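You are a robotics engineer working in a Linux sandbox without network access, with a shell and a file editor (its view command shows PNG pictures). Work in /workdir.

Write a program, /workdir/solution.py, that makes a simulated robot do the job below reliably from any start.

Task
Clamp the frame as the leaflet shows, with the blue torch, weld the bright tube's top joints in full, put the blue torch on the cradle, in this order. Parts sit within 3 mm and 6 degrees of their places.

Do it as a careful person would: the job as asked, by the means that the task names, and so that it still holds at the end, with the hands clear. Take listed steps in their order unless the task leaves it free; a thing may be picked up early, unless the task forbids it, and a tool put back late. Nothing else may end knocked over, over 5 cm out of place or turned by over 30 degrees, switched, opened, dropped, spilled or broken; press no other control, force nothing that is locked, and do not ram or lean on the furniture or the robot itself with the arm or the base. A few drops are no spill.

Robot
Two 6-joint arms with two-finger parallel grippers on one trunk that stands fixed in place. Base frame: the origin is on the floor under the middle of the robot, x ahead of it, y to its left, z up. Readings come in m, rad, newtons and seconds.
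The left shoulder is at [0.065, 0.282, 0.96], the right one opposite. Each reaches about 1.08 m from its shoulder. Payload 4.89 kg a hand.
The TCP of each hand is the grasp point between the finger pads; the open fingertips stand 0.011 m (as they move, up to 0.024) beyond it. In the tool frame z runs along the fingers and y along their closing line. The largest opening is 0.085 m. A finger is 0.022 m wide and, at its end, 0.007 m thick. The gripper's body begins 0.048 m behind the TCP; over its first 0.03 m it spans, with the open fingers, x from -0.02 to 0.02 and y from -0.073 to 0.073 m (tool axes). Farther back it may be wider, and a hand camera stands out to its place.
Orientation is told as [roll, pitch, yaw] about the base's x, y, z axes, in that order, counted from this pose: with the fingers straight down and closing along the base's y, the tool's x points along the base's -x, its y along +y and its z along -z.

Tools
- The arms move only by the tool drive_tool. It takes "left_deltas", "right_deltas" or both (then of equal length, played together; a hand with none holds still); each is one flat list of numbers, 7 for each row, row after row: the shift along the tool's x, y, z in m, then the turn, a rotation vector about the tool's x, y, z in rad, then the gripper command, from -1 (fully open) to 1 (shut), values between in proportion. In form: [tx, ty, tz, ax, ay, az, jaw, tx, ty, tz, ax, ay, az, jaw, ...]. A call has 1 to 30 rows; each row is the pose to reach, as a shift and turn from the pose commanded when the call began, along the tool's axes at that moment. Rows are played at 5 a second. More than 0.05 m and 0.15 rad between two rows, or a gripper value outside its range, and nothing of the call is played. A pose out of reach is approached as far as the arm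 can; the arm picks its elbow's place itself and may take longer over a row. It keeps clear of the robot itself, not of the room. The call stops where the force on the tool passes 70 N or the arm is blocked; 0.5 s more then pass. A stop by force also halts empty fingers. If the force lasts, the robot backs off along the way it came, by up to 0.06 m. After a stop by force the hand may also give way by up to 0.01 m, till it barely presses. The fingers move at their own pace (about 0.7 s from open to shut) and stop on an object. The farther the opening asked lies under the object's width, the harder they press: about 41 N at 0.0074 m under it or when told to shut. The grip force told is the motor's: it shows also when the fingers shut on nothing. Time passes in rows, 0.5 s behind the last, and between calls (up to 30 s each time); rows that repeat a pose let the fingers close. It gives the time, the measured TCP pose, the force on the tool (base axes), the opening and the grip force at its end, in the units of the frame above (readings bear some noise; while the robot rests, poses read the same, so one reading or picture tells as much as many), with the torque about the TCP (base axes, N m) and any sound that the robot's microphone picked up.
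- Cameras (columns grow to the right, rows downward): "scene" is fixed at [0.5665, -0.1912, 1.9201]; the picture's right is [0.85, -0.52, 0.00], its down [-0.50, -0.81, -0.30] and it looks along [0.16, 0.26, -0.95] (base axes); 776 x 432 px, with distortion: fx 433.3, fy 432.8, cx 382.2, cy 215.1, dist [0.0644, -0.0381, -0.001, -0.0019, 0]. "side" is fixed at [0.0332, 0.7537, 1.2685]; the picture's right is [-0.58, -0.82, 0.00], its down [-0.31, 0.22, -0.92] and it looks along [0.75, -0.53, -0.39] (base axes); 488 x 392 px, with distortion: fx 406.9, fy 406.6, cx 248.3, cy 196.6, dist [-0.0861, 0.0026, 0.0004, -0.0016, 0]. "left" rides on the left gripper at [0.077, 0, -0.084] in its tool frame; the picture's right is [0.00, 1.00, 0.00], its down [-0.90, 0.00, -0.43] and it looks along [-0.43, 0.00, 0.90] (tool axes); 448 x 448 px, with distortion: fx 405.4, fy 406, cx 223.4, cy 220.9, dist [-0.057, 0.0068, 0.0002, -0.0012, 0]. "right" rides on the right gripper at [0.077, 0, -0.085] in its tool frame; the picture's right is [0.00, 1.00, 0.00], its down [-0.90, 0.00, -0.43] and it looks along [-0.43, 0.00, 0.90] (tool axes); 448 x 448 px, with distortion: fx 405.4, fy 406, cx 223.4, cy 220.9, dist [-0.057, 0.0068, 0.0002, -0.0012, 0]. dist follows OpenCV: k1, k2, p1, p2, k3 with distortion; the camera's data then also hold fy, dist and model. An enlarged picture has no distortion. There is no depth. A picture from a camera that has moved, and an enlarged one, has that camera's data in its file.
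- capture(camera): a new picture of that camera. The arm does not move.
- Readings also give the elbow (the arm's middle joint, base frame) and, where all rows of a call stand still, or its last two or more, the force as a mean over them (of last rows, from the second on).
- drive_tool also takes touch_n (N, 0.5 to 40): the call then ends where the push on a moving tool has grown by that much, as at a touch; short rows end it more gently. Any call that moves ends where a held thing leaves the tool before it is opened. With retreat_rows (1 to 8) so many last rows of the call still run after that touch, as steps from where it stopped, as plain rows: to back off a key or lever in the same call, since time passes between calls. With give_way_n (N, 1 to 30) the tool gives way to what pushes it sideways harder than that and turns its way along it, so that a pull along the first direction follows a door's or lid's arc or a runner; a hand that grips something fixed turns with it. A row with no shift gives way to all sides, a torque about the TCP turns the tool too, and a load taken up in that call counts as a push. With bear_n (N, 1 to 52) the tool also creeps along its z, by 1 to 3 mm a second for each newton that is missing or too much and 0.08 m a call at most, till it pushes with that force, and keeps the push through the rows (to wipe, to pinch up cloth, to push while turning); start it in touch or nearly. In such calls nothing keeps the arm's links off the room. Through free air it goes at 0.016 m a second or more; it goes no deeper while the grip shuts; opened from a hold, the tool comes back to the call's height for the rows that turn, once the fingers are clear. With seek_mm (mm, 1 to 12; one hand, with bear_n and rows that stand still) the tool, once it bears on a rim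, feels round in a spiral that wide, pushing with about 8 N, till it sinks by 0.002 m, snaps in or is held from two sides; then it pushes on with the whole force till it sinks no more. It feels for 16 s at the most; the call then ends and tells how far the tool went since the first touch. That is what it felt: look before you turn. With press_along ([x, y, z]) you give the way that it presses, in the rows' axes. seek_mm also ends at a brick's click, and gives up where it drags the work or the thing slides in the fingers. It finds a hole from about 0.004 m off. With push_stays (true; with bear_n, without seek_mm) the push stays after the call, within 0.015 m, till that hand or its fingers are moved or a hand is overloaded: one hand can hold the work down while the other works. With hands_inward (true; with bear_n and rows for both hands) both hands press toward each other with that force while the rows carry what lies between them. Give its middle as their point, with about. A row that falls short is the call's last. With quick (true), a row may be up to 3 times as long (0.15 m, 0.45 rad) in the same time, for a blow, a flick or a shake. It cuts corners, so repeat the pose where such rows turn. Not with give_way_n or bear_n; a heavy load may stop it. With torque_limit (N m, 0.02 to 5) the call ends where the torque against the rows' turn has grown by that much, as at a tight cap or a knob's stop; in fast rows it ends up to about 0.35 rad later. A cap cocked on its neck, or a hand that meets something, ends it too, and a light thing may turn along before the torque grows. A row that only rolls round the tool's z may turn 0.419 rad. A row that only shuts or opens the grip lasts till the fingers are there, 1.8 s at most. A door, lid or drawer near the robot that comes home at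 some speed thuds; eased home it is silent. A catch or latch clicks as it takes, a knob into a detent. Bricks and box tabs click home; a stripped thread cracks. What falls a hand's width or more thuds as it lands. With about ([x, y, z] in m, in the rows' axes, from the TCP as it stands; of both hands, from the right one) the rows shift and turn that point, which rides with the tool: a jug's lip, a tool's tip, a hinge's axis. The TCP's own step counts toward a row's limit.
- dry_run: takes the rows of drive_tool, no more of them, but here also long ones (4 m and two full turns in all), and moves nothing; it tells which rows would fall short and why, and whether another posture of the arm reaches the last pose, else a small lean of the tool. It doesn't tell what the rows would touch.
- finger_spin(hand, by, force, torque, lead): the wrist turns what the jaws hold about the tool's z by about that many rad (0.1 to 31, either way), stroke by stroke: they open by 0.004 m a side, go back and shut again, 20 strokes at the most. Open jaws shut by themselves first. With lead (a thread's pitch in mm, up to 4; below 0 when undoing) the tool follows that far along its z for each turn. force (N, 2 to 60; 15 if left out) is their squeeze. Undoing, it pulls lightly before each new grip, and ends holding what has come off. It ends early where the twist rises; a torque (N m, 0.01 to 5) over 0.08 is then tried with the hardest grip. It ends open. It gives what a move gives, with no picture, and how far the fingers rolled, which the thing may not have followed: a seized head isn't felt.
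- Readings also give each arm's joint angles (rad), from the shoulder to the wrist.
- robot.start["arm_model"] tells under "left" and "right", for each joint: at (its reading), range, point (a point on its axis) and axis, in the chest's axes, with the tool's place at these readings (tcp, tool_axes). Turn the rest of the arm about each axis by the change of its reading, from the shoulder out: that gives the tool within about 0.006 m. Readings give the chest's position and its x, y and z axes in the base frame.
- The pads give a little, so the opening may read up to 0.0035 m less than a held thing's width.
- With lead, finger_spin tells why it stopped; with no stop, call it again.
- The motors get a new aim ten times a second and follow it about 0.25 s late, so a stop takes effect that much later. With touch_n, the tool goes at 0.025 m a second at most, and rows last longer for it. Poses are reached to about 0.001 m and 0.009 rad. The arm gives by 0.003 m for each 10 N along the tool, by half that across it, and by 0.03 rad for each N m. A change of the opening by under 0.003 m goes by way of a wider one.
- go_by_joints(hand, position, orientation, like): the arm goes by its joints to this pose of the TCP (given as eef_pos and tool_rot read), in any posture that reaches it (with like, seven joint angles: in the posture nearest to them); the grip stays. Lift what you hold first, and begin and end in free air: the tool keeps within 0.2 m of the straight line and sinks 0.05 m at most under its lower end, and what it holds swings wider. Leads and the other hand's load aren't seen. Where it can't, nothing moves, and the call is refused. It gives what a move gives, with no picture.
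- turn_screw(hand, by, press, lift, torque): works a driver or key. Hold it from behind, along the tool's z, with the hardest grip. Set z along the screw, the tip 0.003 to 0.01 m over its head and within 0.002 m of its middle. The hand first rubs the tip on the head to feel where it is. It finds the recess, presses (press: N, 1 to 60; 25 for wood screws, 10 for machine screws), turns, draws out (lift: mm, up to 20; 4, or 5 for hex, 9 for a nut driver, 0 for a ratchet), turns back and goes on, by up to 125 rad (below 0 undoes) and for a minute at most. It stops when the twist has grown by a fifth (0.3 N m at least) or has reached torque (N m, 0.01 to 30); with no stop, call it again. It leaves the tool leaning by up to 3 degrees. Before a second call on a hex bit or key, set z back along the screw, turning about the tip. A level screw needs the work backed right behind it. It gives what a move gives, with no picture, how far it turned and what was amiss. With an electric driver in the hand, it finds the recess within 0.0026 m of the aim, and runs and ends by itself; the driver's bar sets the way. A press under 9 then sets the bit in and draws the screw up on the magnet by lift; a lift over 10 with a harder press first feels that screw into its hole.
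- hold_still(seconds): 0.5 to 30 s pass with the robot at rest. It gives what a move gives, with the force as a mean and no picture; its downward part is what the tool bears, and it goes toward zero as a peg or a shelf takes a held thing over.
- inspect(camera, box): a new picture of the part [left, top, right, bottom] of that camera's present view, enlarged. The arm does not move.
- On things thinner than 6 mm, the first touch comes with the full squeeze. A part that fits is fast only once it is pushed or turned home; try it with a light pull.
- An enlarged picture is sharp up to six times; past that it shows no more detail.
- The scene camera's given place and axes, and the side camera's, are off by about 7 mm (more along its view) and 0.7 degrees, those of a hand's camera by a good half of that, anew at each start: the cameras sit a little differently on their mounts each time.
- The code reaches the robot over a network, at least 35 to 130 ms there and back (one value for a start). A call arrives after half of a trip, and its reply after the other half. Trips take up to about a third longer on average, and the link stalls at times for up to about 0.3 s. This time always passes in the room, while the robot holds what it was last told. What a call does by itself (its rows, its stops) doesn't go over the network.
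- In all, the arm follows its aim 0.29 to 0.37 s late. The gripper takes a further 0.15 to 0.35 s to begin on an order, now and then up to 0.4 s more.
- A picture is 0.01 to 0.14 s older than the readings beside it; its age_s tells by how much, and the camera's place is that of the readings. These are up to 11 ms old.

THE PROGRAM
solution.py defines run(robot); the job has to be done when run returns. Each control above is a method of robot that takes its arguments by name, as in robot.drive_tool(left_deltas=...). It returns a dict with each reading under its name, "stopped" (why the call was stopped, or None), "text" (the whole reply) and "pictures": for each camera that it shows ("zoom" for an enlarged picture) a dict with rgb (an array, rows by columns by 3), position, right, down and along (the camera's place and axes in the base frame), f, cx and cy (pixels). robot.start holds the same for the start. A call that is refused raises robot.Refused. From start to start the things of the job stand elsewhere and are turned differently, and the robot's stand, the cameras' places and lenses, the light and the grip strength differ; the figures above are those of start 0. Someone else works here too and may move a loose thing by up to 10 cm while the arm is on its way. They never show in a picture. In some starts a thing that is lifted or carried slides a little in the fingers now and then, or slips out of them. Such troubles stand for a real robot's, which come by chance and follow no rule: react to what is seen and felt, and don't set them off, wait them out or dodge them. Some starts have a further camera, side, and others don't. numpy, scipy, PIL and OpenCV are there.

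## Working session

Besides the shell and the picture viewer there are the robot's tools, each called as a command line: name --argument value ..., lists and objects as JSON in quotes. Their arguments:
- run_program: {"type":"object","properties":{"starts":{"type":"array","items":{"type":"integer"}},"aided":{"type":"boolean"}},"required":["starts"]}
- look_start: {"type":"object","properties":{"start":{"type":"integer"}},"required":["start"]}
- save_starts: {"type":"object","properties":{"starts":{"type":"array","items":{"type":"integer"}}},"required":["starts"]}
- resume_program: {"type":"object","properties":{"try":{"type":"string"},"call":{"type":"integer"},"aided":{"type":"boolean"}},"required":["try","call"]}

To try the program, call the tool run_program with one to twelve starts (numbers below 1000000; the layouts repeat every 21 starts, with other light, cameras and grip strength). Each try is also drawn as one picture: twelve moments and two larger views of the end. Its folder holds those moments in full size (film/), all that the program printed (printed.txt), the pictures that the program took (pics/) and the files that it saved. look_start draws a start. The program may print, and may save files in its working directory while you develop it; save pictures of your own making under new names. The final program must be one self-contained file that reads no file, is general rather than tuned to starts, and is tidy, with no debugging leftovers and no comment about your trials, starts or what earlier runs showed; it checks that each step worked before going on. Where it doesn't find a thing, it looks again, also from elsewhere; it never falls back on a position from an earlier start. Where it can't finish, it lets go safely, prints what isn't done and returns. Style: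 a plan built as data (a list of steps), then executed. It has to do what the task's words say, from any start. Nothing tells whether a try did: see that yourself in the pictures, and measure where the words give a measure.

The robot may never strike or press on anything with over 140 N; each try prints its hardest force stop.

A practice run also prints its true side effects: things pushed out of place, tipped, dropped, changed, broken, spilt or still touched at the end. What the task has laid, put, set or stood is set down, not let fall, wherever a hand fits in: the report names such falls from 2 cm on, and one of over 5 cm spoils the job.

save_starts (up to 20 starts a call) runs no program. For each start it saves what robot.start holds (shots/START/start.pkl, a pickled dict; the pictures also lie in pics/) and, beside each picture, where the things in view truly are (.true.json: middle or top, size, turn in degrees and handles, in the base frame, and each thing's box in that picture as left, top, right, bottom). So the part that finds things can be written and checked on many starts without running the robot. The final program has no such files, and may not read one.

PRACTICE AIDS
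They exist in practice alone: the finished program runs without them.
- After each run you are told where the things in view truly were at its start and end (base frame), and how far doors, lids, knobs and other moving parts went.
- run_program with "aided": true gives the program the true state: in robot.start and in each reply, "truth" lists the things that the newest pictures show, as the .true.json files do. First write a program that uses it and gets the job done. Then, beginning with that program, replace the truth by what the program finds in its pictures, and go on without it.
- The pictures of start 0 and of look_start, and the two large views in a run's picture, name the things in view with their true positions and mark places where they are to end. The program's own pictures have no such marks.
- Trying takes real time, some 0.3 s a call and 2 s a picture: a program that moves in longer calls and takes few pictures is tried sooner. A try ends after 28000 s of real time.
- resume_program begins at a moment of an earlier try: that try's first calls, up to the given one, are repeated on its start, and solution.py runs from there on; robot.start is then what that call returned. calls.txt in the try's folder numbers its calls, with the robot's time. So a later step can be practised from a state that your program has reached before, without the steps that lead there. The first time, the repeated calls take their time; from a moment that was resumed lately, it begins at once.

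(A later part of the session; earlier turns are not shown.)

```bash
cd /workdir; cat src/p1_geom.py src/p2_things.py
```

```text
"""Clamp an H frame in its fixture, weld the tube's top joints and put the torch back.

Lengths are in mm and angles in degrees. A pose is a 4 x 4 matrix in the robot's base frame unless
said otherwise. The bench frame has its origin in the middle of the fixture plate's top, x toward the
leaflet and y along the plate. A box is a pose whose columns are scaled to its half sizes.
"""
import itertools
from dataclasses import dataclass

import cv2
import numpy as np
from numpy.linalg import inv, norm
from scipy import ndimage
from scipy.optimize import least_squares
from scipy.spatial import ConvexHull
from scipy.spatial.transform import Rotation


class Setback(Exception):
    """An attempt at a step did not work."""


# ---------------------------------------------------------------------------------------- geometry

UP = np.array([0.0, 0.0, 1.0])
CORNERS = np.array(list(itertools.product((-1.0, 1.0), repeat=3)))
NEXT, LAST = [1, 2, 0], [2, 0, 1]


def cross(a, b):
    return a[..., NEXT] * b[..., LAST] - a[..., LAST] * b[..., NEXT]


def shift(x=0.0, y=0.0, z=0.0):
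    pose = np.eye(4)
    pose[:3, 3] = x, y, z
    return pose


def turn(axis, degrees):
    pose = np.eye(4)
    pose[:3, :3] = Rotation.from_euler(axis, degrees, degrees=True).as_matrix()
    return pose


def twist(six):
    """The poses of shifts and rotation vectors."""
    six = np.asarray(six, float)
    pose = np.zeros(six.shape[:-1] + (4, 4))
    pose[..., :3, :3] = Rotation.from_rotvec(six[..., 3:], degrees=True).as_matrix()
    pose[..., :3, 3], pose[..., 3, 3] = six[..., :3], 1
    return pose


def untwist(pose):
    return np.r_[pose[:3, 3], Rotation.from_matrix(pose[:3, :3]).as_rotvec(degrees=True)]


def apart(a, b):
    """Distance and angle between two poses."""
    six = untwist(inv(a) @ b)
    return norm(six[:3]), norm(six[3:])


def unit(vectors):
    return vectors / np.maximum(norm(vectors, axis=-1, keepdims=True), 1e-9)


def frame(origin, z, x):
    """Poses with the given z axis and their x axis as near to x as can be."""
    origin, z, x = np.broadcast_arrays(origin, unit(np.asarray(z, float)), np.asarray(x, float))
    y = unit(cross(z, x))
    pose = np.zeros(origin.shape[:-1] + (4, 4))
    pose[..., :3, :] = np.stack([cross(y, z), y, z, origin], axis=-1)
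    pose[..., 3, 3] = 1
    return pose


def apply(pose, points):
    return np.asarray(points, float) @ pose[:3, :3].T + pose[:3, 3]


def straight(start, goal, step, angle=7.0):
    """Evenly spaced poses after start, up to goal."""
    six = untwist(inv(start) @ goal)
    count = int(np.ceil(max(norm(six[:3]) / step, norm(six[3:]) / angle, 1)))
    return [start @ twist(six * k / count) for k in range(1, count + 1)]


def box(x0, x1, y0, y1, z0, z1):
    centre = shift((x0 + x1) / 2, (y0 + y1) / 2, (z0 + z1) / 2)
    return centre @ np.diag([abs(x1 - x0) / 2, abs(y1 - y0) / 2, abs(z1 - z0) / 2, 1])


def rod(start, end, radius, extra=0.0):
    """Square boxes from start to end, reaching past both by extra."""
    start, end = np.asarray(start, float), np.asarray(end, float)
    boxes = frame((start + end) / 2, end - start, np.array([0.001, 0.002, 1.0]))
    boxes[..., :3, :2] *= radius
    boxes[..., :3, 2] *= norm(end - start, axis=-1, keepdims=True) / 2 + extra
    return boxes


def grown(boxes, margin):
    boxes = boxes.copy()
    boxes[..., :3, :3] *= 1 + margin / norm(boxes[..., :3, :3], axis=-2, keepdims=True)
    return boxes


def separation(a, b):
    """The widest gap between pairs of boxes along any separating axis; below zero where they overlap."""
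    half_a, half_b = norm(a[:, :3, :3], axis=1), norm(b[:, :3, :3], axis=1)
    axes_a = (a[:, :3, :3] / half_a[:, None]).transpose(0, 2, 1)
    turned = axes_a @ (b[:, :3, :3] / half_b[:, None])
    between, size = axes_a @ (b[:, :3, 3:] - a[:, :3, 3:]), np.abs(turned)
    half_a, half_b = half_a[:, :, None], half_b[:, None]
    faces_a = np.abs(between) - half_a - (size * half_b).sum(2, keepdims=True)
    faces_b = np.abs((turned * between).sum(1, keepdims=True)) - half_b - (size * half_a).sum(1, keepdims=True)
    edges = (np.abs(between[:, LAST] * turned[:, NEXT] - between[:, NEXT] * turned[:, LAST])
             - half_a[:, NEXT] * size[:, LAST] - half_a[:, LAST] * size[:, NEXT]
             - half_b[..., NEXT] * size[..., LAST] - half_b[..., LAST] * size[..., NEXT])
    edges = np.where(size < 0.9999, edges / np.sqrt(np.maximum(1 - size ** 2, 1e-6)), -np.inf)
    return np.maximum(np.maximum(faces_a, faces_b), edges).max((1, 2))


def clearance(moving, fixed, enough=16.0):
    """For each set of moving boxes, its least separation from the fixed ones, up to enough."""
    centres, spans = moving[..., :3, 3], np.abs(moving[..., :3, :3]).sum(-1) + enough
    places, sizes = fixed[:, :3, 3], np.abs(fixed[:, :3, :3]).sum(-1)
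    low, high = (centres - spans).min(1, keepdims=True), (centres + spans).max(1, keepdims=True)
    sets, others = np.nonzero(((low < places + sizes) & (high > places - sizes)).all(-1))
    pairs, members = np.nonzero((np.abs(centres[sets] - places[others, None]) < spans[sets] + sizes[others, None]).all(-1))
    least = np.full(len(moving), float(enough))
    np.minimum.at(least, sets[pairs], separation(moving[sets[pairs], members], fixed[others[pairs]]))
    return least


def inside(points, boxes):
    """For each box, which of the points lie in it."""
    local = inv(boxes)
    return np.abs(points @ local[:, :3, :3].transpose(0, 2, 1) + local[:, None, :3, 3]).max(-1) < 1


def hidden(eye, points, boxes):
    """Which points have one of the boxes between them and the eye."""
    local = inv(boxes)
    origin = (local[:, :3, :3] @ eye + local[:, :3, 3])[:, None]
    rays = (points - eye) @ local[:, :3, :3].transpose(0, 2, 1) + 1e-12
    low, high = (-1 - origin) / rays, (1 - origin) / rays
    enter, leave = np.minimum(low, high).max(-1), np.maximum(low, high).min(-1)
    return ((enter < leave) & (enter < 1) & (leave > 0)).any(0)


class Shape:
    """A body made of convex pieces, with points along its edges for fitting it to pictures.

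    Pieces for which no hue is given only hide the others. Edges that bend by less than crease show in outline alone.
    """

    def __init__(self, pieces, hues, crease, spacing=1.5):
        self.pieces, self.crease = [np.asarray(piece, float) for piece in pieces], np.cos(np.radians(crease))
        self.corners = np.concatenate(self.pieces)
        self.middle = (self.corners.min(0) + self.corners.max(0)) / 2
        self.radius = norm(self.corners - self.middle, axis=1).max()
        hulls = [ConvexHull(piece) for piece in self.pieces]
        self.planes = [np.unique(hull.equations.round(6), axis=0) for hull in hulls]
        samples = []
        for hull, hue in zip(hulls, hues):
            for start, end, one, other in self._edges(hull):
                runs = int(np.ceil(norm(end - start) / (spacing * RUN)))
                for run in ((np.arange(runs * RUN) + 0.5) / (runs * RUN)).reshape(runs, RUN):
                    points, along = start + run[:, None] * (end - start), unit(end - start)
                    if not self._seamless(points.mean(0), along, one):
                        samples.append((points, along, one, other, norm(end - start) / runs, hue))
        self.runs, self.along, self.one, self.other, self.lengths, self.hues = map(np.array, zip(*samples))
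        self.alike = (np.array(hues)[:, None] == self.hues).all(-1)

    @staticmethod
    def _edges(hull):
        for face, neighbours in enumerate(hull.neighbors):
            for neighbour in neighbours[neighbours > face]:
                one, other = hull.equations[[face, neighbour], :3]
                if one @ other < 0.999:
                    ends = np.intersect1d(hull.simplices[face], hull.simplices[neighbour])
                    yield *hull.points[ends], one, other

    def _seamless(self, point, along, normal):
        """Whether an edge is buried in the body or lies flush in a face."""
        angles = np.radians(np.arange(5, 360, 10))[:, None]
        ring = point + 0.2 * (np.cos(angles) * normal + np.sin(angles) * cross(along, normal))
        inside = np.any([(ring @ p[:, :3].T + p[:, 3] < 0).all(1) for p in self.planes], axis=0).sum()
        return inside == len(ring) or abs(inside - len(ring) / 2) <= 1

    def _met(self, eye, points, until):
        """For each piece, whether the rays from the eye to the points meet it before that share of the way."""
        met = []
        for planes in self.planes:
            slope = (points - eye) @ planes[:, :3].T + 1e-12
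            reach = -(planes[:, :3] @ eye + planes[:, 3]) / slope
            enter = np.where(slope < 0, reach, -np.inf).max(1)
            met.append(enter < np.minimum(np.where(slope > 0, reach, np.inf).min(1), until))
        return np.array(met)

    def visible(self, eye):
        """The runs of edge points seen from the eye, their outward ways and which are on the outline of their hue."""
        middles = self.runs.mean(1)
        sight = unit(eye - middles)
        one, other = (self.one * sight).sum(1) > 0, (self.other * sight).sum(1) > 0
        keep = np.nonzero((one != other) | (one & other & ((self.one * self.other).sum(1) < self.crease)))[0]
        keep = keep[~self._met(eye, middles[keep] + 0.6 * sight[keep], 1).any(0)]
        outward = unit(cross(self.along[keep], sight[keep]))
        outward *= np.sign((outward * (self.one + self.other)[keep]).sum(1, keepdims=True) + 1e-9)
        behind = self._met(eye, middles[keep] + 0.4 * outward, np.inf)[:len(self.alike)]
        return keep, outward, ~(behind & self.alike[:, keep]).any(0)


RUN = 5  # edge points that are matched together


def prism(axis, start, end, section):
    """Corners of a section drawn along an axis; the section gives the other two axes in order."""
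    return np.array([np.insert(np.array(corner, float), axis, at) for at in (start, end) for corner in section])


def rounded(width, height, radius, facets=3):
    """Corners of a centred rectangle with round corners."""
    return [(sx * (width / 2 - radius + radius * np.cos(a)), sy * (height / 2 - radius + radius * np.sin(a)))
            for sx in (-1, 1) for sy in (-1, 1) for a in np.linspace(0, np.pi / 2, facets + 1)]


def cone(start, end, first, last, sides=12):
    """Corners of a round piece that tapers from one radius to another."""
    axes = frame(np.zeros(3), np.subtract(end, start), np.array([0.3, 1.0, 0.2]))
    angles = np.linspace(0, 2 * np.pi, sides, endpoint=False)[:, None]
    ring = np.cos(angles) * axes[:3, 0] + np.sin(angles) * axes[:3, 1]
    return np.concatenate([start + first * ring, end + last * ring])


# ------------------------------------------------------------------------------------------ things

HANDS = ("left", "right")
SIDE = {"left": 1, "right": -1}
OTHER = {"left": "right", "right": "left"}
FULL_OPENING = 85.0

# A hue is told by how far one colour channel stands above another.
GREY, YELLOW, RED, BLUE, COPPER = np.array([(0, 0, 0), (0, 1, -1), (1, -1, 0), (-1, 0, 1), (1, 0, -1)], np.float32)


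def fingertip(opening):
    """How far the fingertips stand beyond the TCP."""
    return np.sqrt(57 ** 2 - (opening / 2 - 6) ** 2) - 31.5


def hand_boxes(narrow, wide=None):
    """The room that a hand takes while its fingers go between two openings; the fingers come first."""
    wide = narrow if wide is None else wide
    tip, back, inner, outer = fingertip(narrow), fingertip(wide), narrow / 2, wide / 2
    fingers = [box(-half, half, side * inner, side * (outer + thick), back - top, tip - bottom)
               for half, thick, top, bottom in ((11, 7, 38, 0), (11, 13, 40, 5.5), (15, 34, 60, 36))
               for side in (-1, 1)]
    body = [box(-20, 20, -43, 43, -100, -40), box(-17, 17, -outer - 36, outer + 36, -62, back - 56),
            box(-20, 20, -73, 73, -98, -56), box(-42, 42, -28, 28, -200, -97), box(-28, 28, -42, 42, -200, -97),
            box(-60, -30, -20, 20, -126, -79), box(59, 101, -19, 19, -119, -77), box(30, 80, -19, 19, -130, -97),
            box(-48, 48, -48, 48, -295, -190)]
    return np.array(fingers + body)


HAND_BOXES = len(hand_boxes(0))


class Kind:
    """A sort of loose part: its looks, its room, the ways to hold it and the ways it lies."""

    def __init__(self, name, shape, boxes, grasps, rests, symmetries, entry, axis=0):
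        self.name, self.shape, self.boxes = name, shape, np.array(boxes)
        self.rests, self.symmetries = rests, symmetries
        self.entry = entry      # a height over its place at which it is still clear of the fixture
        self.pivot = shift(z=axis)      # on the line along x about which the pads can rock it
        self.outer = box(*np.c_[shape.corners.min(0), shape.corners.max(0)].ravel())
        self.ranges = 170 + 1.2 * shape.radius + np.array([0, 50, 120])     # good distances for a camera
        grasps = [(pose, width, cost) for pose, width, cost in grasps
                  if clearance((pose @ hand_boxes(width + 4))[None], self.boxes)[0] > 1.2]
        self.grasps, self.widths, self.costs = map(np.array, zip(*grasps))


def pinches(width, centre, closing, depths, cost):
    """Grasps from all round the closing axis, with the fingertips some way past a centre."""
    return [(shift(*centre) @ closing @ turn("y", lean) @ turn("z", flip) @ shift(z=depth - fingertip(width)),
             width, cost + 0.12 * (depths[0] - depth))
            for lean in range(0, 360, 10) for flip in (0, 180) for depth in depths]


def make_nest():
    """The nest's origin is between its pins under its floor, with x toward its closed end."""
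    wall = [(13.1, 6), (18.1, 6), (18.1, 20), (15.8, 20), (13.1, 16)]
    pieces = [prism(2, 0, 6, list(itertools.product((-19.8, 25.7), (-18.1, 18.1)))),
              prism(0, -19.8, 25.7, wall), prism(0, -19.8, 25.7, [(-y, z) for y, z in wall]),
              prism(1, -13.1, 13.1, [(y + 7.6, z) for y, z in wall])]
    boxes = [box(-19.8, 25.7, -18.1, 18.1, 0, 6), box(20.7, 25.7, -18.1, 18.1, 0, 20), box(-17.4, 17.4, -4.9, 4.9, -11, 0)]
    boxes += [box(-19.8, 25.7, side * 13.1, side * 18.1, 0, 20) for side in (-1, 1)]
    across, lengthwise = np.eye(4), turn("z", 90)
    grasps = pinches(45.5, (3, 0, 7), lengthwise, (9, 5.5), 3.0)
    for x, cost in ((3, 0), (-7, 0.7), (13, 0.7), (-14, 2.5), (20, 2.5)):
        grasps += pinches(36.2, (x, 0, 10), across, (7, 4, 1, -2), cost)
    for side in (-1, 1):
        grasps += pinches(5.0, (0, side * 15.6, 15), across, (6.5, 4.5, 2.5), 3.0)
        grasps += pinches(20.0, (3, side * 11, 10), turn("x", 90), (4, 1), 1.5)
    rests = [shift(z=11), shift(z=25.7) @ turn("y", 90)] + [shift(z=18.1) @ turn("x", a) for a in (90, -90)]
    return Kind("nest", Shape(pieces, [YELLOW] * 4, 25), boxes, grasps, rests, [np.eye(4)], 16, 10)


def make_bar(name, length, entry):
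    """A square tube with its origin in its middle and x along it."""
    offsets = [x for x in (0, 12, 22, 32, 48, 64, 80) if x < length / 2 - 12]
    grasps = [grasp for x in offsets + [-x for x in offsets[1:]]
              for grasp in pinches(25.0, (x, 0, 0), np.eye(4), (7, 4, 1, -2), (x / 30) ** 2) if grasp[0][2, 2] < 0]
    symmetries = [turn("z", yaw) @ turn("x", roll) for yaw in (0, 180) for roll in (0, 90, 180, 270)]
    return Kind(name, Shape([prism(0, -length / 2, length / 2, rounded(24.7, 24.7, 3.3))], [GREY], 53, 2.0),
                [box(-length / 2, length / 2, -12.5, 12.5, -12.5, 12.5)], grasps,
                [shift(z=12.5)], symmetries, entry)


NEST, BEAM, TUBE = make_nest(), make_bar("beam", 190, 18), make_bar("tube", 123, 27)
NEST_PINS = [cone((x, 0, 0), (x, 0, -11), 4.9, 4.9) for x in (-12.5, 12.5)]

# The fixture and its surroundings, in the bench frame.
TABLE_Z, TABLE_FRONT = -32.0, -225.0
HOLES = np.array([(x, y, 0) for x in (-87.5, -62.5, 62.5, 87.5) for y in (-75, -25, 25, 75)], float)
TUBE_X, TOP_FACE_Z = 25.0, 31.0
TABLE = box(TABLE_FRONT, 600, -750, 750, -80, TABLE_Z)
PLATE = box(-112, 112, -170, 170, TABLE_Z, 0)
RACK = box(-191, -147, -175, 175, TABLE_Z, -20)
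EARTH_LEAD = [(142, -115, 2), (190, -115, -22), (245, -190, -26), (265, -260, -26), (330, -295, 0)]
FITTINGS = np.array(
    [box(x - 7, x + 7, y - 7, y + 7, 0, 6) for x in (-91, 91) for y in (-147, 147)]
    + [box(TUBE_X - 18, TUBE_X + 18, y - 6, y + 6, 0, 20) for y in (-40, 40)]
    + [box(92, 144, -127, -103, -2, 10)] + [rod(a, b, 8) for a, b in zip(EARTH_LEAD, EARTH_LEAD[1:])])
BACKDROP = np.array([box(280, 500, -240, 60, TABLE_Z, 200), box(290, 600, -490, -240, TABLE_Z, 260)])
LEAFLET_WIDTH = 420.0
LEAFLET = np.array([turn("y", 27) @ box(-6, 200, -LEAFLET_WIDTH / 2 - 30, LEAFLET_WIDTH / 2 + 30, -5, 340)])
TORCH_LEAD = np.array([box(55, 130, -700, -500, TABLE_Z, 75), box(130, 360, -720, -370, TABLE_Z, 40)])

# A toggle clamp. A lever's frame has its origin in the pivot and z along the handle.
CLAMP_X, LEVER_OPEN, LEVER_SHUT = -28.0, 62.0, 2.0      # the lever's lean from upright
LEVER_HANDLE, LEVER_OPENING = np.array([0, 0, 94.0]), 40.0
LEVER_GRASPS = np.array([shift(z=102) @ turn("z", closing) @ turn("y", 180 + tilt)
                         for closing in range(0, 360, 90) for tilt in range(-60, 61, 15)])


def lever_pose(side, lean):
    return shift(CLAMP_X, side * 149, 27) @ turn("z", 90 - 90 * side) @ turn("x", -lean)


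def clamp_boxes(side, lean):
    """Boxes of a clamp in the bench frame; the lever's handle comes last."""
    mount = shift(CLAMP_X) @ turn("z", 90 - 90 * side)
    lowered = 80 * (LEVER_OPEN - lean) / (LEVER_OPEN - LEVER_SHUT)
    arm = mount @ shift(0, 127, 53) @ turn("x", 10 + lowered)
    return np.array([mount @ box(-22, 22, 113, 164, 0, 10), mount @ box(-14, 14, 117, 161, 0, 35),
                     mount @ box(-12, 12, 117, 137, 35, 63), arm @ box(-9, 9, -8, 8, 0, 70),
                     arm @ box(-8, 8, -24, 26, 44, 60), lever_pose(side, lean) @ box(-13, 13, -20, 9, 0, 62),
                     lever_pose(side, lean) @ box(-7, 7, -10, 10, 62, 119)])


# The torch. Its frame lies on the handle's axis, with x toward the nozzle and z toward the trigger.
NOZZLE = shift(148.5, 0, -62.2) @ turn("y", -35)        # at the nozzle's tip, with z up its axis
TRIGGER = np.array([30.0, 0, 26])       # the middle of its top
CRADLE = np.array([box(-106, 65, -30, 30, -91, -85)]       # in the frame of the torch that lies on it
                  + [box(x - 6, x + 6, -half, half, low, high) for x in (39, -80)
                     for half, low, high in ((24, -85, -18), (31, -18, 11))])


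def make_torch():
    handle = np.concatenate([prism(0, x, x, rounded(size, size, size / 3.1, 4))
                             for x, size in ((-94, 27.5), (-85, 33), (45, 33), (54.6, 22))])
    trigger = prism(2, 18, 25.5, np.add(rounded(29.5, 15.6, 3), (TRIGGER[0], 0)))
    nozzle = apply(NOZZLE, np.concatenate([cone((0, 0, 0), (0, 0, 14), 5.1, 8.1, 16), cone((0, 0, 14), (0, 0, 42.5), 8.1, 8.1, 16)]))
    bend = [(54, 0, 0), (92, 0, 0), (111, 0, -10), apply(NOZZLE, (0, 0, 42))]
    neck = [cone(a, b, 6, 6) for a, b in zip(bend, bend[1:])]
    boxes = [box(-95, 55, -16.5, 16.5, -16.5, 16.5), box(15, 45, -8, 8, 16.5, 26), box(-137, -95, -11, 11, -11, 11),
             box(55, 103, -6, 6, -6, 6), NOZZLE @ box(-8, 8, -8, 8, 0, 72)]
    grasps = [grasp for x in (-10, -20, -30, -40) for grasp in pinches(33.0, (x, 0, 0), np.eye(4), (13,), -x / 20)]
    return Kind("torch", Shape([handle, trigger, nozzle, *neck], [BLUE, RED, COPPER], 120), boxes, grasps, [], [np.eye(4)], 32)


TORCH = make_torch()
CRADLE_PLACE = shift(80, -370, 59) @ turn("z", 90)
JOINT_Y, JOINT_HALF = 62.0, 12.5
```

```bash
cd /workdir; cat src/p3_plan.py
```

```text
# ---------------------------------------------------------------------------------------- planning

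REACH, ROLL_LIMIT, MAX_LEAN = 810.0, 172.0, 62.0


class Posture:
    """Where an arm's joints stand for tool poses, with the elbow up."""

    def __init__(self, hand, shoulder, tools):
        self.side, self.shoulder, self.fingers = SIDE[hand], shoulder, tools[..., :3, 2]
        self.wrist = tools[..., :3, 3] - 242 * self.fingers
        out = self.wrist - shoulder
        offset = np.arcsin(134 / np.maximum(norm(out[..., :2], axis=-1), 135))
        heading = np.arctan2(out[..., 1], out[..., 0]) + self.side * offset
        self.across = np.stack([-np.sin(heading), np.cos(heading), 0 * heading], axis=-1)
        self.neutral = unit(cross(self.across, self.fingers))
        self.knuckle = self.wrist + 100 * self.neutral
        self.forearm_end = self.knuckle + self.side * 134 * self.across
        self.stretch = norm(self.forearm_end - shoulder, axis=-1)
        self.roll = np.degrees(np.arctan2(-(self.neutral * tools[..., :3, 1]).sum(-1),
                                          (self.neutral * tools[..., :3, 0]).sum(-1)))

    def possible(self, spare=0.0):
        folded = self.side * (self.fingers * self.across).sum(-1)
        return ((self.stretch < REACH - spare) & (self.stretch > 280) & (np.abs(self.roll) < ROLL_LIMIT - spare / 2)
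                & (folded > -0.93) & (folded < 0.79 - spare / 500))

    def boxes(self):
        length = np.minimum(self.stretch, 816)[..., None]
        way = unit(self.forearm_end - self.shoulder)
        along = (425 ** 2 - 392 ** 2 + length ** 2) / (2 * length)
        elbow = self.shoulder + along * way + np.sqrt(425 ** 2 - along ** 2) * cross(way, self.across)
        inner = -self.side * 138 * self.across
        return np.stack([rod(self.shoulder + inner, elbow + inner, 60, 60), rod(elbow, self.forearm_end, 50, 50),
                         rod(self.forearm_end, self.knuckle, 45, 45), rod(self.knuckle, self.wrist, 45, 45)], axis=-3)


@dataclass(eq=False)
class Part:
    kind: Kind
    pose: np.ndarray
    doubt: float = 0.0

    @property
    def centre(self):
        return apply(self.pose, self.kind.shape.middle)

    def boxes(self):
        return self.pose @ grown(self.kind.boxes, self.doubt)

    def corners(self):
        return apply(self.pose @ grown(self.kind.outer, -2), CORNERS)


@dataclass
class Transfer:
    """One hand's way of taking a part from where it lies to a target."""
    cost: float
    hand: str
    grasp: np.ndarray
    width: float
    opening: float
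    lying: np.ndarray
    source: np.ndarray
    target: np.ndarray
    final: bool = True


class Cell:
    """What is known of the work place, and the planning of moves in it."""

    def __init__(self, shoulders):
        self.shoulders = shoulders
        self.bench = np.eye(4)
        self.leaflet = np.zeros((0, 4, 4))
        self.levers = {1: LEVER_OPEN, -1: LEVER_OPEN}
        self.loose, self.fitted = [], []
        self.cradle = None

    def posture(self, hand, tools):
        return Posture(hand, self.shoulders[hand], np.asarray(tools))

    def clamps(self):
        return self.bench @ np.concatenate([clamp_boxes(side, lean) for side, lean in self.levers.items()])

    def obstacles(self, but=None):
        boxes = [self.bench @ np.array([TABLE, PLATE, RACK, *FITTINGS, *BACKDROP, *TORCH_LEAD]), self.clamps(),
                 self.leaflet, self.cradle @ CRADLE]
        return np.concatenate(boxes + [part.boxes() for part in self.loose + self.fitted if part is not but])

    def room(self, hand, tools, boxes, obstacles, spare=0.0):
        """Clearance of boxes that ride on the tool, and of the arm; minus infinity where out of reach."""
        tools = np.asarray(tools)
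        room = np.full(len(tools), -np.inf)
        reached = self.posture(hand, tools).possible(spare)
        if reached.any():
            room[reached] = np.minimum(clearance(tools[reached, None] @ boxes, obstacles),
                                       clearance(self.posture(hand, tools[reached]).boxes(), obstacles))
        return room

    # Free moves. A state is a position, the fingers' direction and the wrist's roll.

    def state(self, hand, tool):
        return np.r_[tool[:3, 3], tool[:3, 2], self.posture(hand, tool).roll]

    def tools_at(self, hand, states):
        places, fingers, roll = states[..., :3], unit(states[..., 3:6]), np.radians(states[..., 6:])
        neutral = self.posture(hand, frame(places, fingers, (1, 0.01, 0.02))).neutral
        return frame(places, fingers, np.cos(roll) * neutral + np.sin(roll) * cross(fingers, neutral))

    def pulled_in(self, hand, states):
        """The states, moved toward the shoulder till they are within reach."""
        states = states.copy()
        for _ in range(2):
            beyond = np.maximum(self.posture(hand, self.tools_at(hand, states)).stretch - REACH + 5, 0)
            states[..., :2] += 1.1 * beyond[..., None] * unit(self.shoulders[hand][:2] - states[..., :2])
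        return states

    def leg(self, hand, start, end, step):
        """Tool poses after one state, up to another, at most a step and a matching turn apart."""
        probes = self.tools_at(hand, np.linspace(start, end, 13))
        turning = 12 * np.degrees(norm(np.diff(probes[:, :3, :3], axis=0), axis=(1, 2)).max() / np.sqrt(2))
        count = int(np.ceil(max(norm(end[:3] - start[:3]), 6 * turning, 1) / step))
        return self.tools_at(hand, np.linspace(start, end, count + 1)[1:])

    def route(self, hand, start, goal, boxes, obstacles, load=None):
        """States along a free way between two tool poses, or None. A load is kept low and over the table."""
        first, last = self.state(hand, start), self.state(hand, goal)
        ends = self.room(hand, [start, goal], boxes, obstacles, -5)
        if ends[1] < 0:
            return None
        swerves = [(0, 0)] + [(r * np.cos(a), r * np.sin(a)) for r in (70, 150) for a in np.arange(8) * np.pi / 4]
        ways = [np.linspace(first, last, 5)]
        for rise, swerve, bend in itertools.product((0, 30, 60, 100, 150, 220), swerves, (0.5, 0.0, 1.0)):
            way = np.array([first, first, first + bend * (last - first), last, last])
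            way[2, :2] = (first + last)[:2] / 2 + swerve
            way[1:4, 2] = max(first[2], last[2]) + rise
            ways.append(way)
        ways = np.array(ways)
        ways[1:, 1:4] = self.pulled_in(hand, ways[1:, 1:4])
        effort = norm(np.diff(ways[..., :3], axis=1), axis=2).sum(1) + (load is not None) * 2 * ways[..., 2].max(1)
        ways = ways[np.argsort(effort.round(), kind="stable")]

        def free(tools, margin):
            flat = tools.reshape(-1, 4, 4)
            good = self.room(hand, flat, boxes, obstacles, -5) >= np.min(
                [np.minimum(max(room, 1) - 1.5 + np.maximum(norm(flat[:, :3, 3] - end[:3], axis=1) - 40, 0) / 4, margin)
                 for room, end in zip(ends, (first, last))], axis=0)
            if load is not None:
                depth = (inv(self.bench) @ np.array([start, *flat]) @ load)[:, 0, 3]
                good &= depth[1:] > min(TABLE_FRONT + 30, depth[0] - 2)
            return good.reshape(tools.shape[:-2])

        for margin, some in itertools.product((12, 4), np.split(ways, [4, 24, 64, 128, 216])):
            for leg, share in itertools.product((3, 0, 1, 2), ((1.0, 0.5), (0.25, 0.75))):
                probes = some[:, leg, None] + np.array(share)[:, None] * np.diff(some, axis=1)[:, leg, None]
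                some = some[free(self.tools_at(hand, probes), margin).all(1)] if len(some) else some
            for way in some:
                bends = norm(np.diff(way, 2, axis=0), axis=1) > 1e-6
                way = way[np.r_[True, bends & (norm(np.diff(way[:-1], axis=0), axis=1) > 1e-6), True]]
                if all(free(self.leg(hand, a, b, 14), margin).all() for a, b in zip(way, way[1:])):
                    return way
        return None

    def way_out(self, hand, tool, boxes, obstacles, or_stay=False):
        """Tool poses that lead in straight lines to a place with room around and above it, or None."""
        back = -tool[:3, 2]
        ways = [[0 * UP]] * or_stay + [[length * way] for length in (45, 80, 130) for way in (UP, back, unit(back + UP))]
        for length, angle in itertools.product((45, 90, 140), np.radians(np.arange(0, 360, 30))):
            aside = length * np.array([np.cos(angle), np.sin(angle), 0])
            ways += [[aside, aside + 45 * UP], [aside]]
        needed = min(4, self.room(hand, [tool], boxes, obstacles, -5)[0] - 0.3)
        ends = np.array([shift(*way[-1]) @ tool for way in ways])
        rooms = self.room(hand, ends, boxes, obstacles)
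        for wanted in (12, 6):
            for way, end in itertools.compress(zip(ways, ends), rooms > wanted):
                stops = [tool] + [shift(*offset) @ tool for offset in way if offset.any()]
                poses = [pose for a, b in zip(stops, stops[1:]) for pose in straight(a, b, 6)]
                state = self.state(hand, end)
                column = self.leg(hand, state, self.pulled_in(hand, state + (0, 0, 150, 0, 0, 0, 0)), 14)
                if (self.room(hand, [end, *poses], boxes, obstacles, -5).min() >= needed
                        and self.room(hand, column, boxes, obstacles, -5).min() > wanted - 1):
                    return stops[1:]
        return None

    # Grasps.

    def ease(self, hand, tools):
        """The cost of tool poses by lean and stretch; infinite where they, or a place above, are out of reach."""
        lean = np.degrees(np.arccos(np.clip(-tools[..., 2, 2], -1, 1)))
        above = self.posture(hand, shift(z=HOVER) @ tools)
        reached = above.possible(4) & self.posture(hand, tools).possible(4) & (lean <= MAX_LEAN)
        return np.where(reached, (lean / 40) ** 2 + np.maximum(above.stretch - REACH + 45, 0) / 50, np.inf)

    def grasp_costs(self, hand, part, pose, plays, among=True):
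        """For each of the kind's grasps with the part at a pose: its cost, and the opening that has room."""
        kind, obstacles = part.kind, self.obstacles(but=part)
        tools = pose @ kind.grasps
        ease = np.where(among, self.ease(hand, tools), np.inf)
        costs, openings = np.full(len(tools), np.inf), np.zeros(len(tools))
        for width, (rank, play) in itertools.product(np.unique(kind.widths), enumerate(plays)):
            tried = np.nonzero((kind.widths == width) & (ease + 0.8 * rank < costs))[0]
            wide = width + min(play, width + 5)
            room = self.room(hand, tools[tried], hand_boxes(width, wide), obstacles)
            total = np.where(room > 1.2, ease[tried] + 0.3 * np.maximum(4 - room, 0) + 0.8 * rank, np.inf)
            openings[tried] = np.where(total < costs[tried], wide, openings[tried])
            costs[tried] = np.minimum(total, costs[tried])
        return costs, openings

    def stances(self, part, pose, skewed):
        """The part's pose as the pads will leave it, with a cost: as it lies, or rocked about its length."""
        if not skewed:
            return [(pose, 0.0)]
        pivot = part.kind.pivot
        return [(shift(z=2) @ pose @ pivot @ turn("x", angle) @ inv(pivot), 2 + abs(angle) / 15)
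                for angle in (-30, -22, -12, 12, 22, 30)]

    def transfers(self, part, pose, targets, skewed):
        """All ways to take a part from a pose to one of the targets, the best first."""
        kind, found = part.kind, []
        for hand, target in itertools.product(HANDS, targets):
            place = self.grasp_costs(hand, part, target, [RELEASE_PLAY])[0]
            for source, extra in self.stances(part, pose, skewed):
                pick, openings = self.grasp_costs(hand, part, source, PICK_PLAYS[:1 if skewed else 3], np.isfinite(place))
                rolls = self.posture(hand, np.array([source, target])[:, None] @ kind.grasps).roll
                costs = kind.costs + extra + pick + place + np.abs(rolls[1] - rolls[0]) / 400
                found += [Transfer(costs[k], hand, kind.grasps[k], kind.widths[k], openings[k], pose, source, target)
                          for k in np.nonzero(np.isfinite(costs))[0]]
        return sorted(found, key=lambda transfer: transfer.cost)

    def pick_ways(self, part, transfer):
        """The way in to a grasp and the way out with the part, or None."""
        obstacles, tool = self.obstacles(but=part), transfer.source @ transfer.grasp
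        held = np.concatenate([hand_boxes(transfer.width), inv(transfer.grasp) @ part.kind.boxes])
        around = np.concatenate([obstacles, transfer.lying @ part.kind.boxes])
        lifted = shift(z=part.kind.entry) @ tool
        if (self.room(transfer.hand, [lifted], held, obstacles)[0] < 0.5
                or self.room(transfer.hand, [tool], hand_boxes(transfer.opening), around)[0] < 1):
            return None
        way_in = self.way_out(transfer.hand, tool, hand_boxes(transfer.opening), around)
        way_out = way_in and self.way_out(transfer.hand, lifted, held, obstacles)
        return way_out and (way_in[::-1], [lifted] + way_out)

    def place_way(self, hand, tool, held, obstacles, least):
        """The way in to the hover over a place where a held part is to be put, or None."""
        above = shift(z=HOVER) @ tool
        fingers = self.room(hand, straight(above, tool, 6), held[:HAND_BOXES], obstacles, -3).min()
        if fingers < least or self.room(hand, [above], held, obstacles, -3)[0] < least:
            return None
        way = self.way_out(hand, above, held, obstacles, or_stay=True)
        return None if way is None else way[::-1] + [above]

    def feasible(self, part, transfer):
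        hand, obstacles, tool = transfer.hand, self.obstacles(but=part), transfer.target @ transfer.grasp
        held = np.concatenate([hand_boxes(transfer.width), inv(transfer.grasp) @ part.kind.boxes])
        way_in = self.place_way(hand, tool, held, obstacles, 1.2)
        ways = way_in and self.pick_ways(part, transfer)
        return bool(ways) and self.route(hand, ways[1][-1], way_in[0], held, obstacles, inv(transfer.grasp)) is not None

    def best_transfer(self, part, pose, targets, skewed=False):
        """The cheapest transfer that has free ways; close kin of one that hasn't are passed over."""
        failed = []
        for transfer in self.transfers(part, pose, targets, skewed):
            tools = np.array([transfer.source, transfer.target]) @ transfer.grasp
            if any(hand == transfer.hand and np.abs(tools - other)[:, :3, :3].max() < 0.1
                   and np.abs(tools - other).max() < 7 for hand, other in failed):
                continue
            if self.feasible(part, transfer):
                return transfer
            failed.append((transfer.hand, tools))
            if len(failed) == 10:
                break
        return None

    def resting_places(self, part, rest):
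        """Free poses on the table or amid the plate in which a part can be put down, and the room around them."""
        spots = [(-14, 0, 0)] + [(x, y, TABLE_Z) for x in range(-150, 101, 50) for y in range(-480, 521, 40)]
        poses = np.array([shift(*spot) @ turn("z", yaw) @ rest for spot in spots for yaw in range(0, 360, 30)])
        boxes = poses[:, None] @ part.kind.outer[None]
        front = (boxes[:, :, 0, 3] - np.abs(boxes[:, :, 0, :3]).sum(-1)).min(1)
        others = self.obstacles(but=part)[2:]
        overhead = np.concatenate([shift(z=height) @ boxes for height in (70, 110)], axis=1)
        room = np.minimum(clearance(self.bench @ boxes, others, 45), clearance(self.bench @ overhead, others, 80) - 35)
        room = np.where(poses[:, 2, 3] > 0, room, np.minimum(room, clearance(boxes, PLATE[None], 45)))
        keep = (room > 12) & (front > TABLE_FRONT + 30)
        return self.bench @ poses[keep], room[keep]

    def least_costs(self, part, places, ends, plays):
        """For each place a low estimate of the cost of a transfer between it and one of the ends."""
        kind, least = part.kind, np.full(len(places), np.inf)
        for hand, (end, extra) in itertools.product(HANDS, ends):
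            costs = kind.costs + extra + self.grasp_costs(hand, part, end, plays)[0]
            grasps = np.argsort(costs)[:min(100, np.isfinite(costs).sum())]
            if len(grasps):
                eases = self.ease(hand, places[:, None] @ kind.grasps[grasps])
                least = np.minimum(least, (costs[grasps] + eases).min(1))
        return least

    def effort(self, part, goal):
        """A rough cost of taking a part to a goal, by which parts of a kind are ranked; one that lies on it comes first."""
        distance = norm(part.pose[:3, 3] - goal[:3, 3])
        goals = np.array([goal @ symmetry for symmetry in part.kind.symmetries])
        direct = self.least_costs(part, goals, [(part.pose @ s, 0) for s in part.kind.symmetries if (part.pose @ s)[2, 2] > 0.7], PICK_PLAYS)
        return 0 if distance < part.kind.shape.radius + 20 else min(direct.min(), 8) + distance / 200

    def next_transfer(self, part, pose, goal):
        """The best move of a part: to its goal, or else to a place from which it gets there more easily."""
        pose = max((pose @ s for s in part.kind.symmetries), key=lambda option: option[2, 2])
        goals = [goal @ s for s in part.kind.symmetries if s[2, 2] > 0.9]
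        best = self.best_transfer(part, pose, goals)
        limit = best.cost - REGRASP_COST if best else np.inf
        for (rank, rest), skewed in itertools.product(enumerate(part.kind.rests), (False, True)):
            if limit < 0.5 + 3 * skewed or (rank and best):
                continue
            places, room = self.resting_places(part, rest)
            costs = self.least_costs(part, places, self.stances(part, pose, skewed), PICK_PLAYS[:1 if skewed else 3])
            if rank == 0:
                costs += self.least_costs(part, places, [(end, 0) for end in goals], [RELEASE_PLAY])
            detour = norm(places[:, :3, 3] - pose[:3, 3], axis=1) + norm(places[:, :3, 3] - goal[:3, 3], axis=1)
            order = np.argsort(costs + detour / 300 - room / 45)
            for place in places[order[costs[order] < limit][:16:2]]:
                step = self.best_transfer(part, pose, [place], skewed)
                onward = step and rank == 0 and self.best_transfer(part, place, goals)
                if (onward and step.cost + onward.cost < limit) or (step and rank):
                    best, step.final = step, False
                    limit = step.cost + (onward.cost if onward else 0)
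                    break
        return best

    def shove(self, part, goal):
        """For a part that no grasp fits: a hand and its tool poses for pushing it to where one does."""
        pose = max((part.pose @ s for s in part.kind.symmetries), key=lambda option: option[2, 2])
        obstacles, boxes = self.obstacles(but=part), pose @ part.kind.outer[None]
        for distance, axis, sign in itertools.product((30, 60, 90, 120), (0, 1, 2), (1, -1)):
            edge = sign * boxes[0, :3, axis]
            if abs(unit(edge)[2]) > 0.7:
                continue
            way = unit(edge * (1, 1, 0))
            track = np.array([shift(*way * along) @ shift(z=1.5) for along in np.linspace(6, distance, 8)])
            middle = apply(inv(self.bench), part.centre + distance * way)
            if clearance(track[:, None] @ boxes, obstacles[1:]).min() < 1 or middle[0] < TABLE_FRONT + 45:
                continue
            behind = boxes[0, :3, 3] - edge - 24 * way
            for hand, lean, flip in itertools.product(HANDS, (0, 12, -12, 25, -25, 40), (1, -1)):
                fingers = np.sin(np.radians(lean)) * way - np.cos(np.radians(lean)) * UP
                start = frame(behind, fingers, flip * way) @ shift(z=-fingertip(0))
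                end = shift(*(distance + 13) * way) @ start
                if self.room(hand, [start] + straight(start, end, 6), hand_boxes(0), obstacles).min() < 1.5:
                    continue
                way_in = self.way_out(hand, start, hand_boxes(0), np.concatenate([obstacles, boxes]))
                if not way_in:
                    continue
                if self.next_transfer(part, shift(*distance * way) @ pose, goal):
                    return hand, way_in[::-1] + [start], end
                break
        return None

    def lever_way(self, side):
        """A hand, its grasp of a lever and its way in, such that the lever's whole swing is free; or None."""
        lean, boxes, options = self.levers[side], hand_boxes(LEVER_OPENING), []
        for hand in HANDS:
            costs = 3 * np.abs(LEVER_GRASPS[:, 0, 1]) + 2 * (SIDE[hand] != side)
            for passing in np.linspace(LEVER_SHUT - 2, lean, 7):
                self.levers[side] = passing
                tools = self.bench @ lever_pose(side, passing) @ LEVER_GRASPS
                room = self.room(hand, tools, boxes, self.obstacles(), 10)
                costs += np.where(room > 3, 1 + tools[:, 2, 2] + np.abs(self.posture(hand, tools).roll) / 900 - room / 50, np.inf)
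            options += [(cost, hand, grasp, tool) for cost, grasp, tool in zip(costs, LEVER_GRASPS, tools) if cost < np.inf]
        for _, hand, grasp, tool in sorted(options, key=lambda option: option[0]):
            way = self.way_out(hand, tool, boxes, self.obstacles())
            if way:
                return hand, grasp, way[::-1] + [tool]
        return None

    def torch_over(self, side, stance, x, height):
        """The torch's pose with its nozzle at a height over a joint, x along it from its middle."""
        return self.bench @ shift(TUBE_X + x, side * JOINT_Y, TOP_FACE_Z + height) @ stance @ inv(NOZZLE)

    def presses(self, hand, torches, obstacles):
        """Tool poses, in the torch's frame, with the shut fingertips on the trigger; and their costs."""
        tools = inv(torches[0]) @ OUTLOOKS
        tools = tools[tools[:, 2, 2] < -0.6]
        tips = np.array([(x, y, fingertip(0)) for x in (-11, 11) for y in (-7, 7)]) @ tools[:, :3, :3].transpose(0, 2, 1)
        lowest = tips[..., 2].min(1, keepdims=True)
        weights = np.exp((lowest - tips[..., 2]) / 3)[..., None]
        tools[:, :3, 3] = TRIGGER - np.c_[(weights * tips[..., :2]).sum(1) / weights.sum(1), lowest]
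        boxes = hand_boxes(0)
        room = np.min([self.room(hand, torch @ shift(z=height) @ tools, boxes, obstacles, 10)
                       for torch in torches for height in (-6, 25)], axis=0)
        free = (room > 8) & (clearance(shift(z=-5.5) @ tools[:, None] @ boxes, TORCH.boxes[[0, 2, 3]]) > 1)
        costs = 3 * (1 + tools[:, 2, 2]) - room / 8 + (self.posture(hand, torches[0] @ tools).roll / 200) ** 2
        return tools, np.where(free, costs, np.inf)

    def weld_way(self, hand, load, side, but=None):
        """For a hand with the torch in it: a cost, how the nozzle stands over a joint and how the other hand clicks."""
        boxes, obstacles = np.concatenate([hand_boxes(33), load @ TORCH.boxes]), self.obstacles(but)
        best = (np.inf, None, None)
        for extra, stance in STANCES:
            torches = np.array([self.torch_over(side, stance, x, height) for x in (-20, 20) for height in (STANDOFF, 45)])
            tools = torches @ inv(load)
            if extra - 2 < best[0] and self.room(hand, tools, boxes, obstacles, 10).min() > 5:
                holder = np.concatenate([tools[0] @ hand_boxes(33), self.posture(hand, tools[0]).boxes()])
                presses, costs = self.presses(OTHER[hand], torches[:1], np.concatenate([obstacles, holder]))
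                costs += np.where(self.posture(OTHER[hand], torches[:, None] @ presses).possible(10).all(0), extra, np.inf)
                best = min(best, (costs.min(), stance, presses[costs.argmin()]), key=lambda option: option[0])
        return best

    def torch_transfer(self, torch):
        """The best way to take the torch so that both joints can be welded, or None."""
        joints = np.array([[self.torch_over(side, stance, 20, STANDOFF) for _, stance in STANCES] for side in (-1, 1)])
        extras, options = np.array([extra for extra, _ in STANCES])[:, None], []
        for hand, (source, extra) in itertools.product(HANDS, self.stances(torch, torch.pose, False) + self.stances(torch, torch.pose, True)):
            costs, openings = self.grasp_costs(hand, torch, source, PICK_PLAYS[:1])
            costs += extra + TORCH.costs
            welding = (self.ease(hand, joints[:, :, None] @ TORCH.grasps) + extras).min(1).sum(0)
            options += [(costs[k] + welding[k], Transfer(costs[k], hand, TORCH.grasps[k], TORCH.widths[k], openings[k], torch.pose, source, source))
                        for k in np.nonzero(np.isfinite(costs + welding))[0]]
        found = []
        for _, transfer in sorted(options, key=lambda option: option[0])[:60]:
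            transfer.cost += sum(self.weld_way(transfer.hand, inv(transfer.grasp), side, torch)[0] for side in (-1, 1))
            if len(found) < 8 and np.isfinite(transfer.cost) and self.pick_ways(torch, transfer):
                found.append(transfer)
            if len(found) == 8:
                break
        return min(found, key=lambda transfer: transfer.cost, default=None)

    def viewpoints(self, hand, mount, points, distances, boxes, obstacles, blockers):
        """Tool poses from which the hand's camera has the points in its middle, and a cost for each."""
        target = points.mean(0)
        cameras = np.tile(OUTLOOKS @ mount, (len(distances), 1, 1))
        tools, ranges = np.tile(OUTLOOKS, (len(distances), 1, 1)), np.repeat(distances, len(OUTLOOKS))
        tools[:, :3, 3] = target - ranges[:, None] * cameras[:, :3, 2] - cameras[:, :3, 3]
        free = self.room(hand, tools, boxes, obstacles, 8) > 15
        tools, ranges = tools[free], ranges[free]
        covered = np.array([hidden(eye, points, blockers).mean() for eye in (tools @ mount)[:, :3, 3]])
        return tools, 8 * covered + 2 * (1 + tools[:, 2, 2]) + (self.posture(hand, tools).roll / 200) ** 2 + ranges / 150


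OUTLOOKS = np.array([turn("z", toward) @ turn("y", lean) @ turn("z", yaw - toward) @ turn("x", 180)
                     for lean, toward in [(0, 0), *itertools.product((15, 30, 45, 60), range(0, 360, 30))]
                     for yaw in range(0, 360, 30)])
STANCES = sorted(((abs(yaw - 90) / 30 + abs(tilt) / 8, turn("z", yaw) @ turn("y", tilt))
                  for yaw in (45, 60, 75, 90, 105, 120) for tilt in (0, -8, 8)), key=lambda option: option[0])
STANDOFF = 12.5
PICK_PLAYS, RELEASE_PLAY = (16.0, 9.0, 6.0), 6.0      # by how much the fingers stand wider than a part
HOVER, REGRASP_COST = 32.0, 2.5
```

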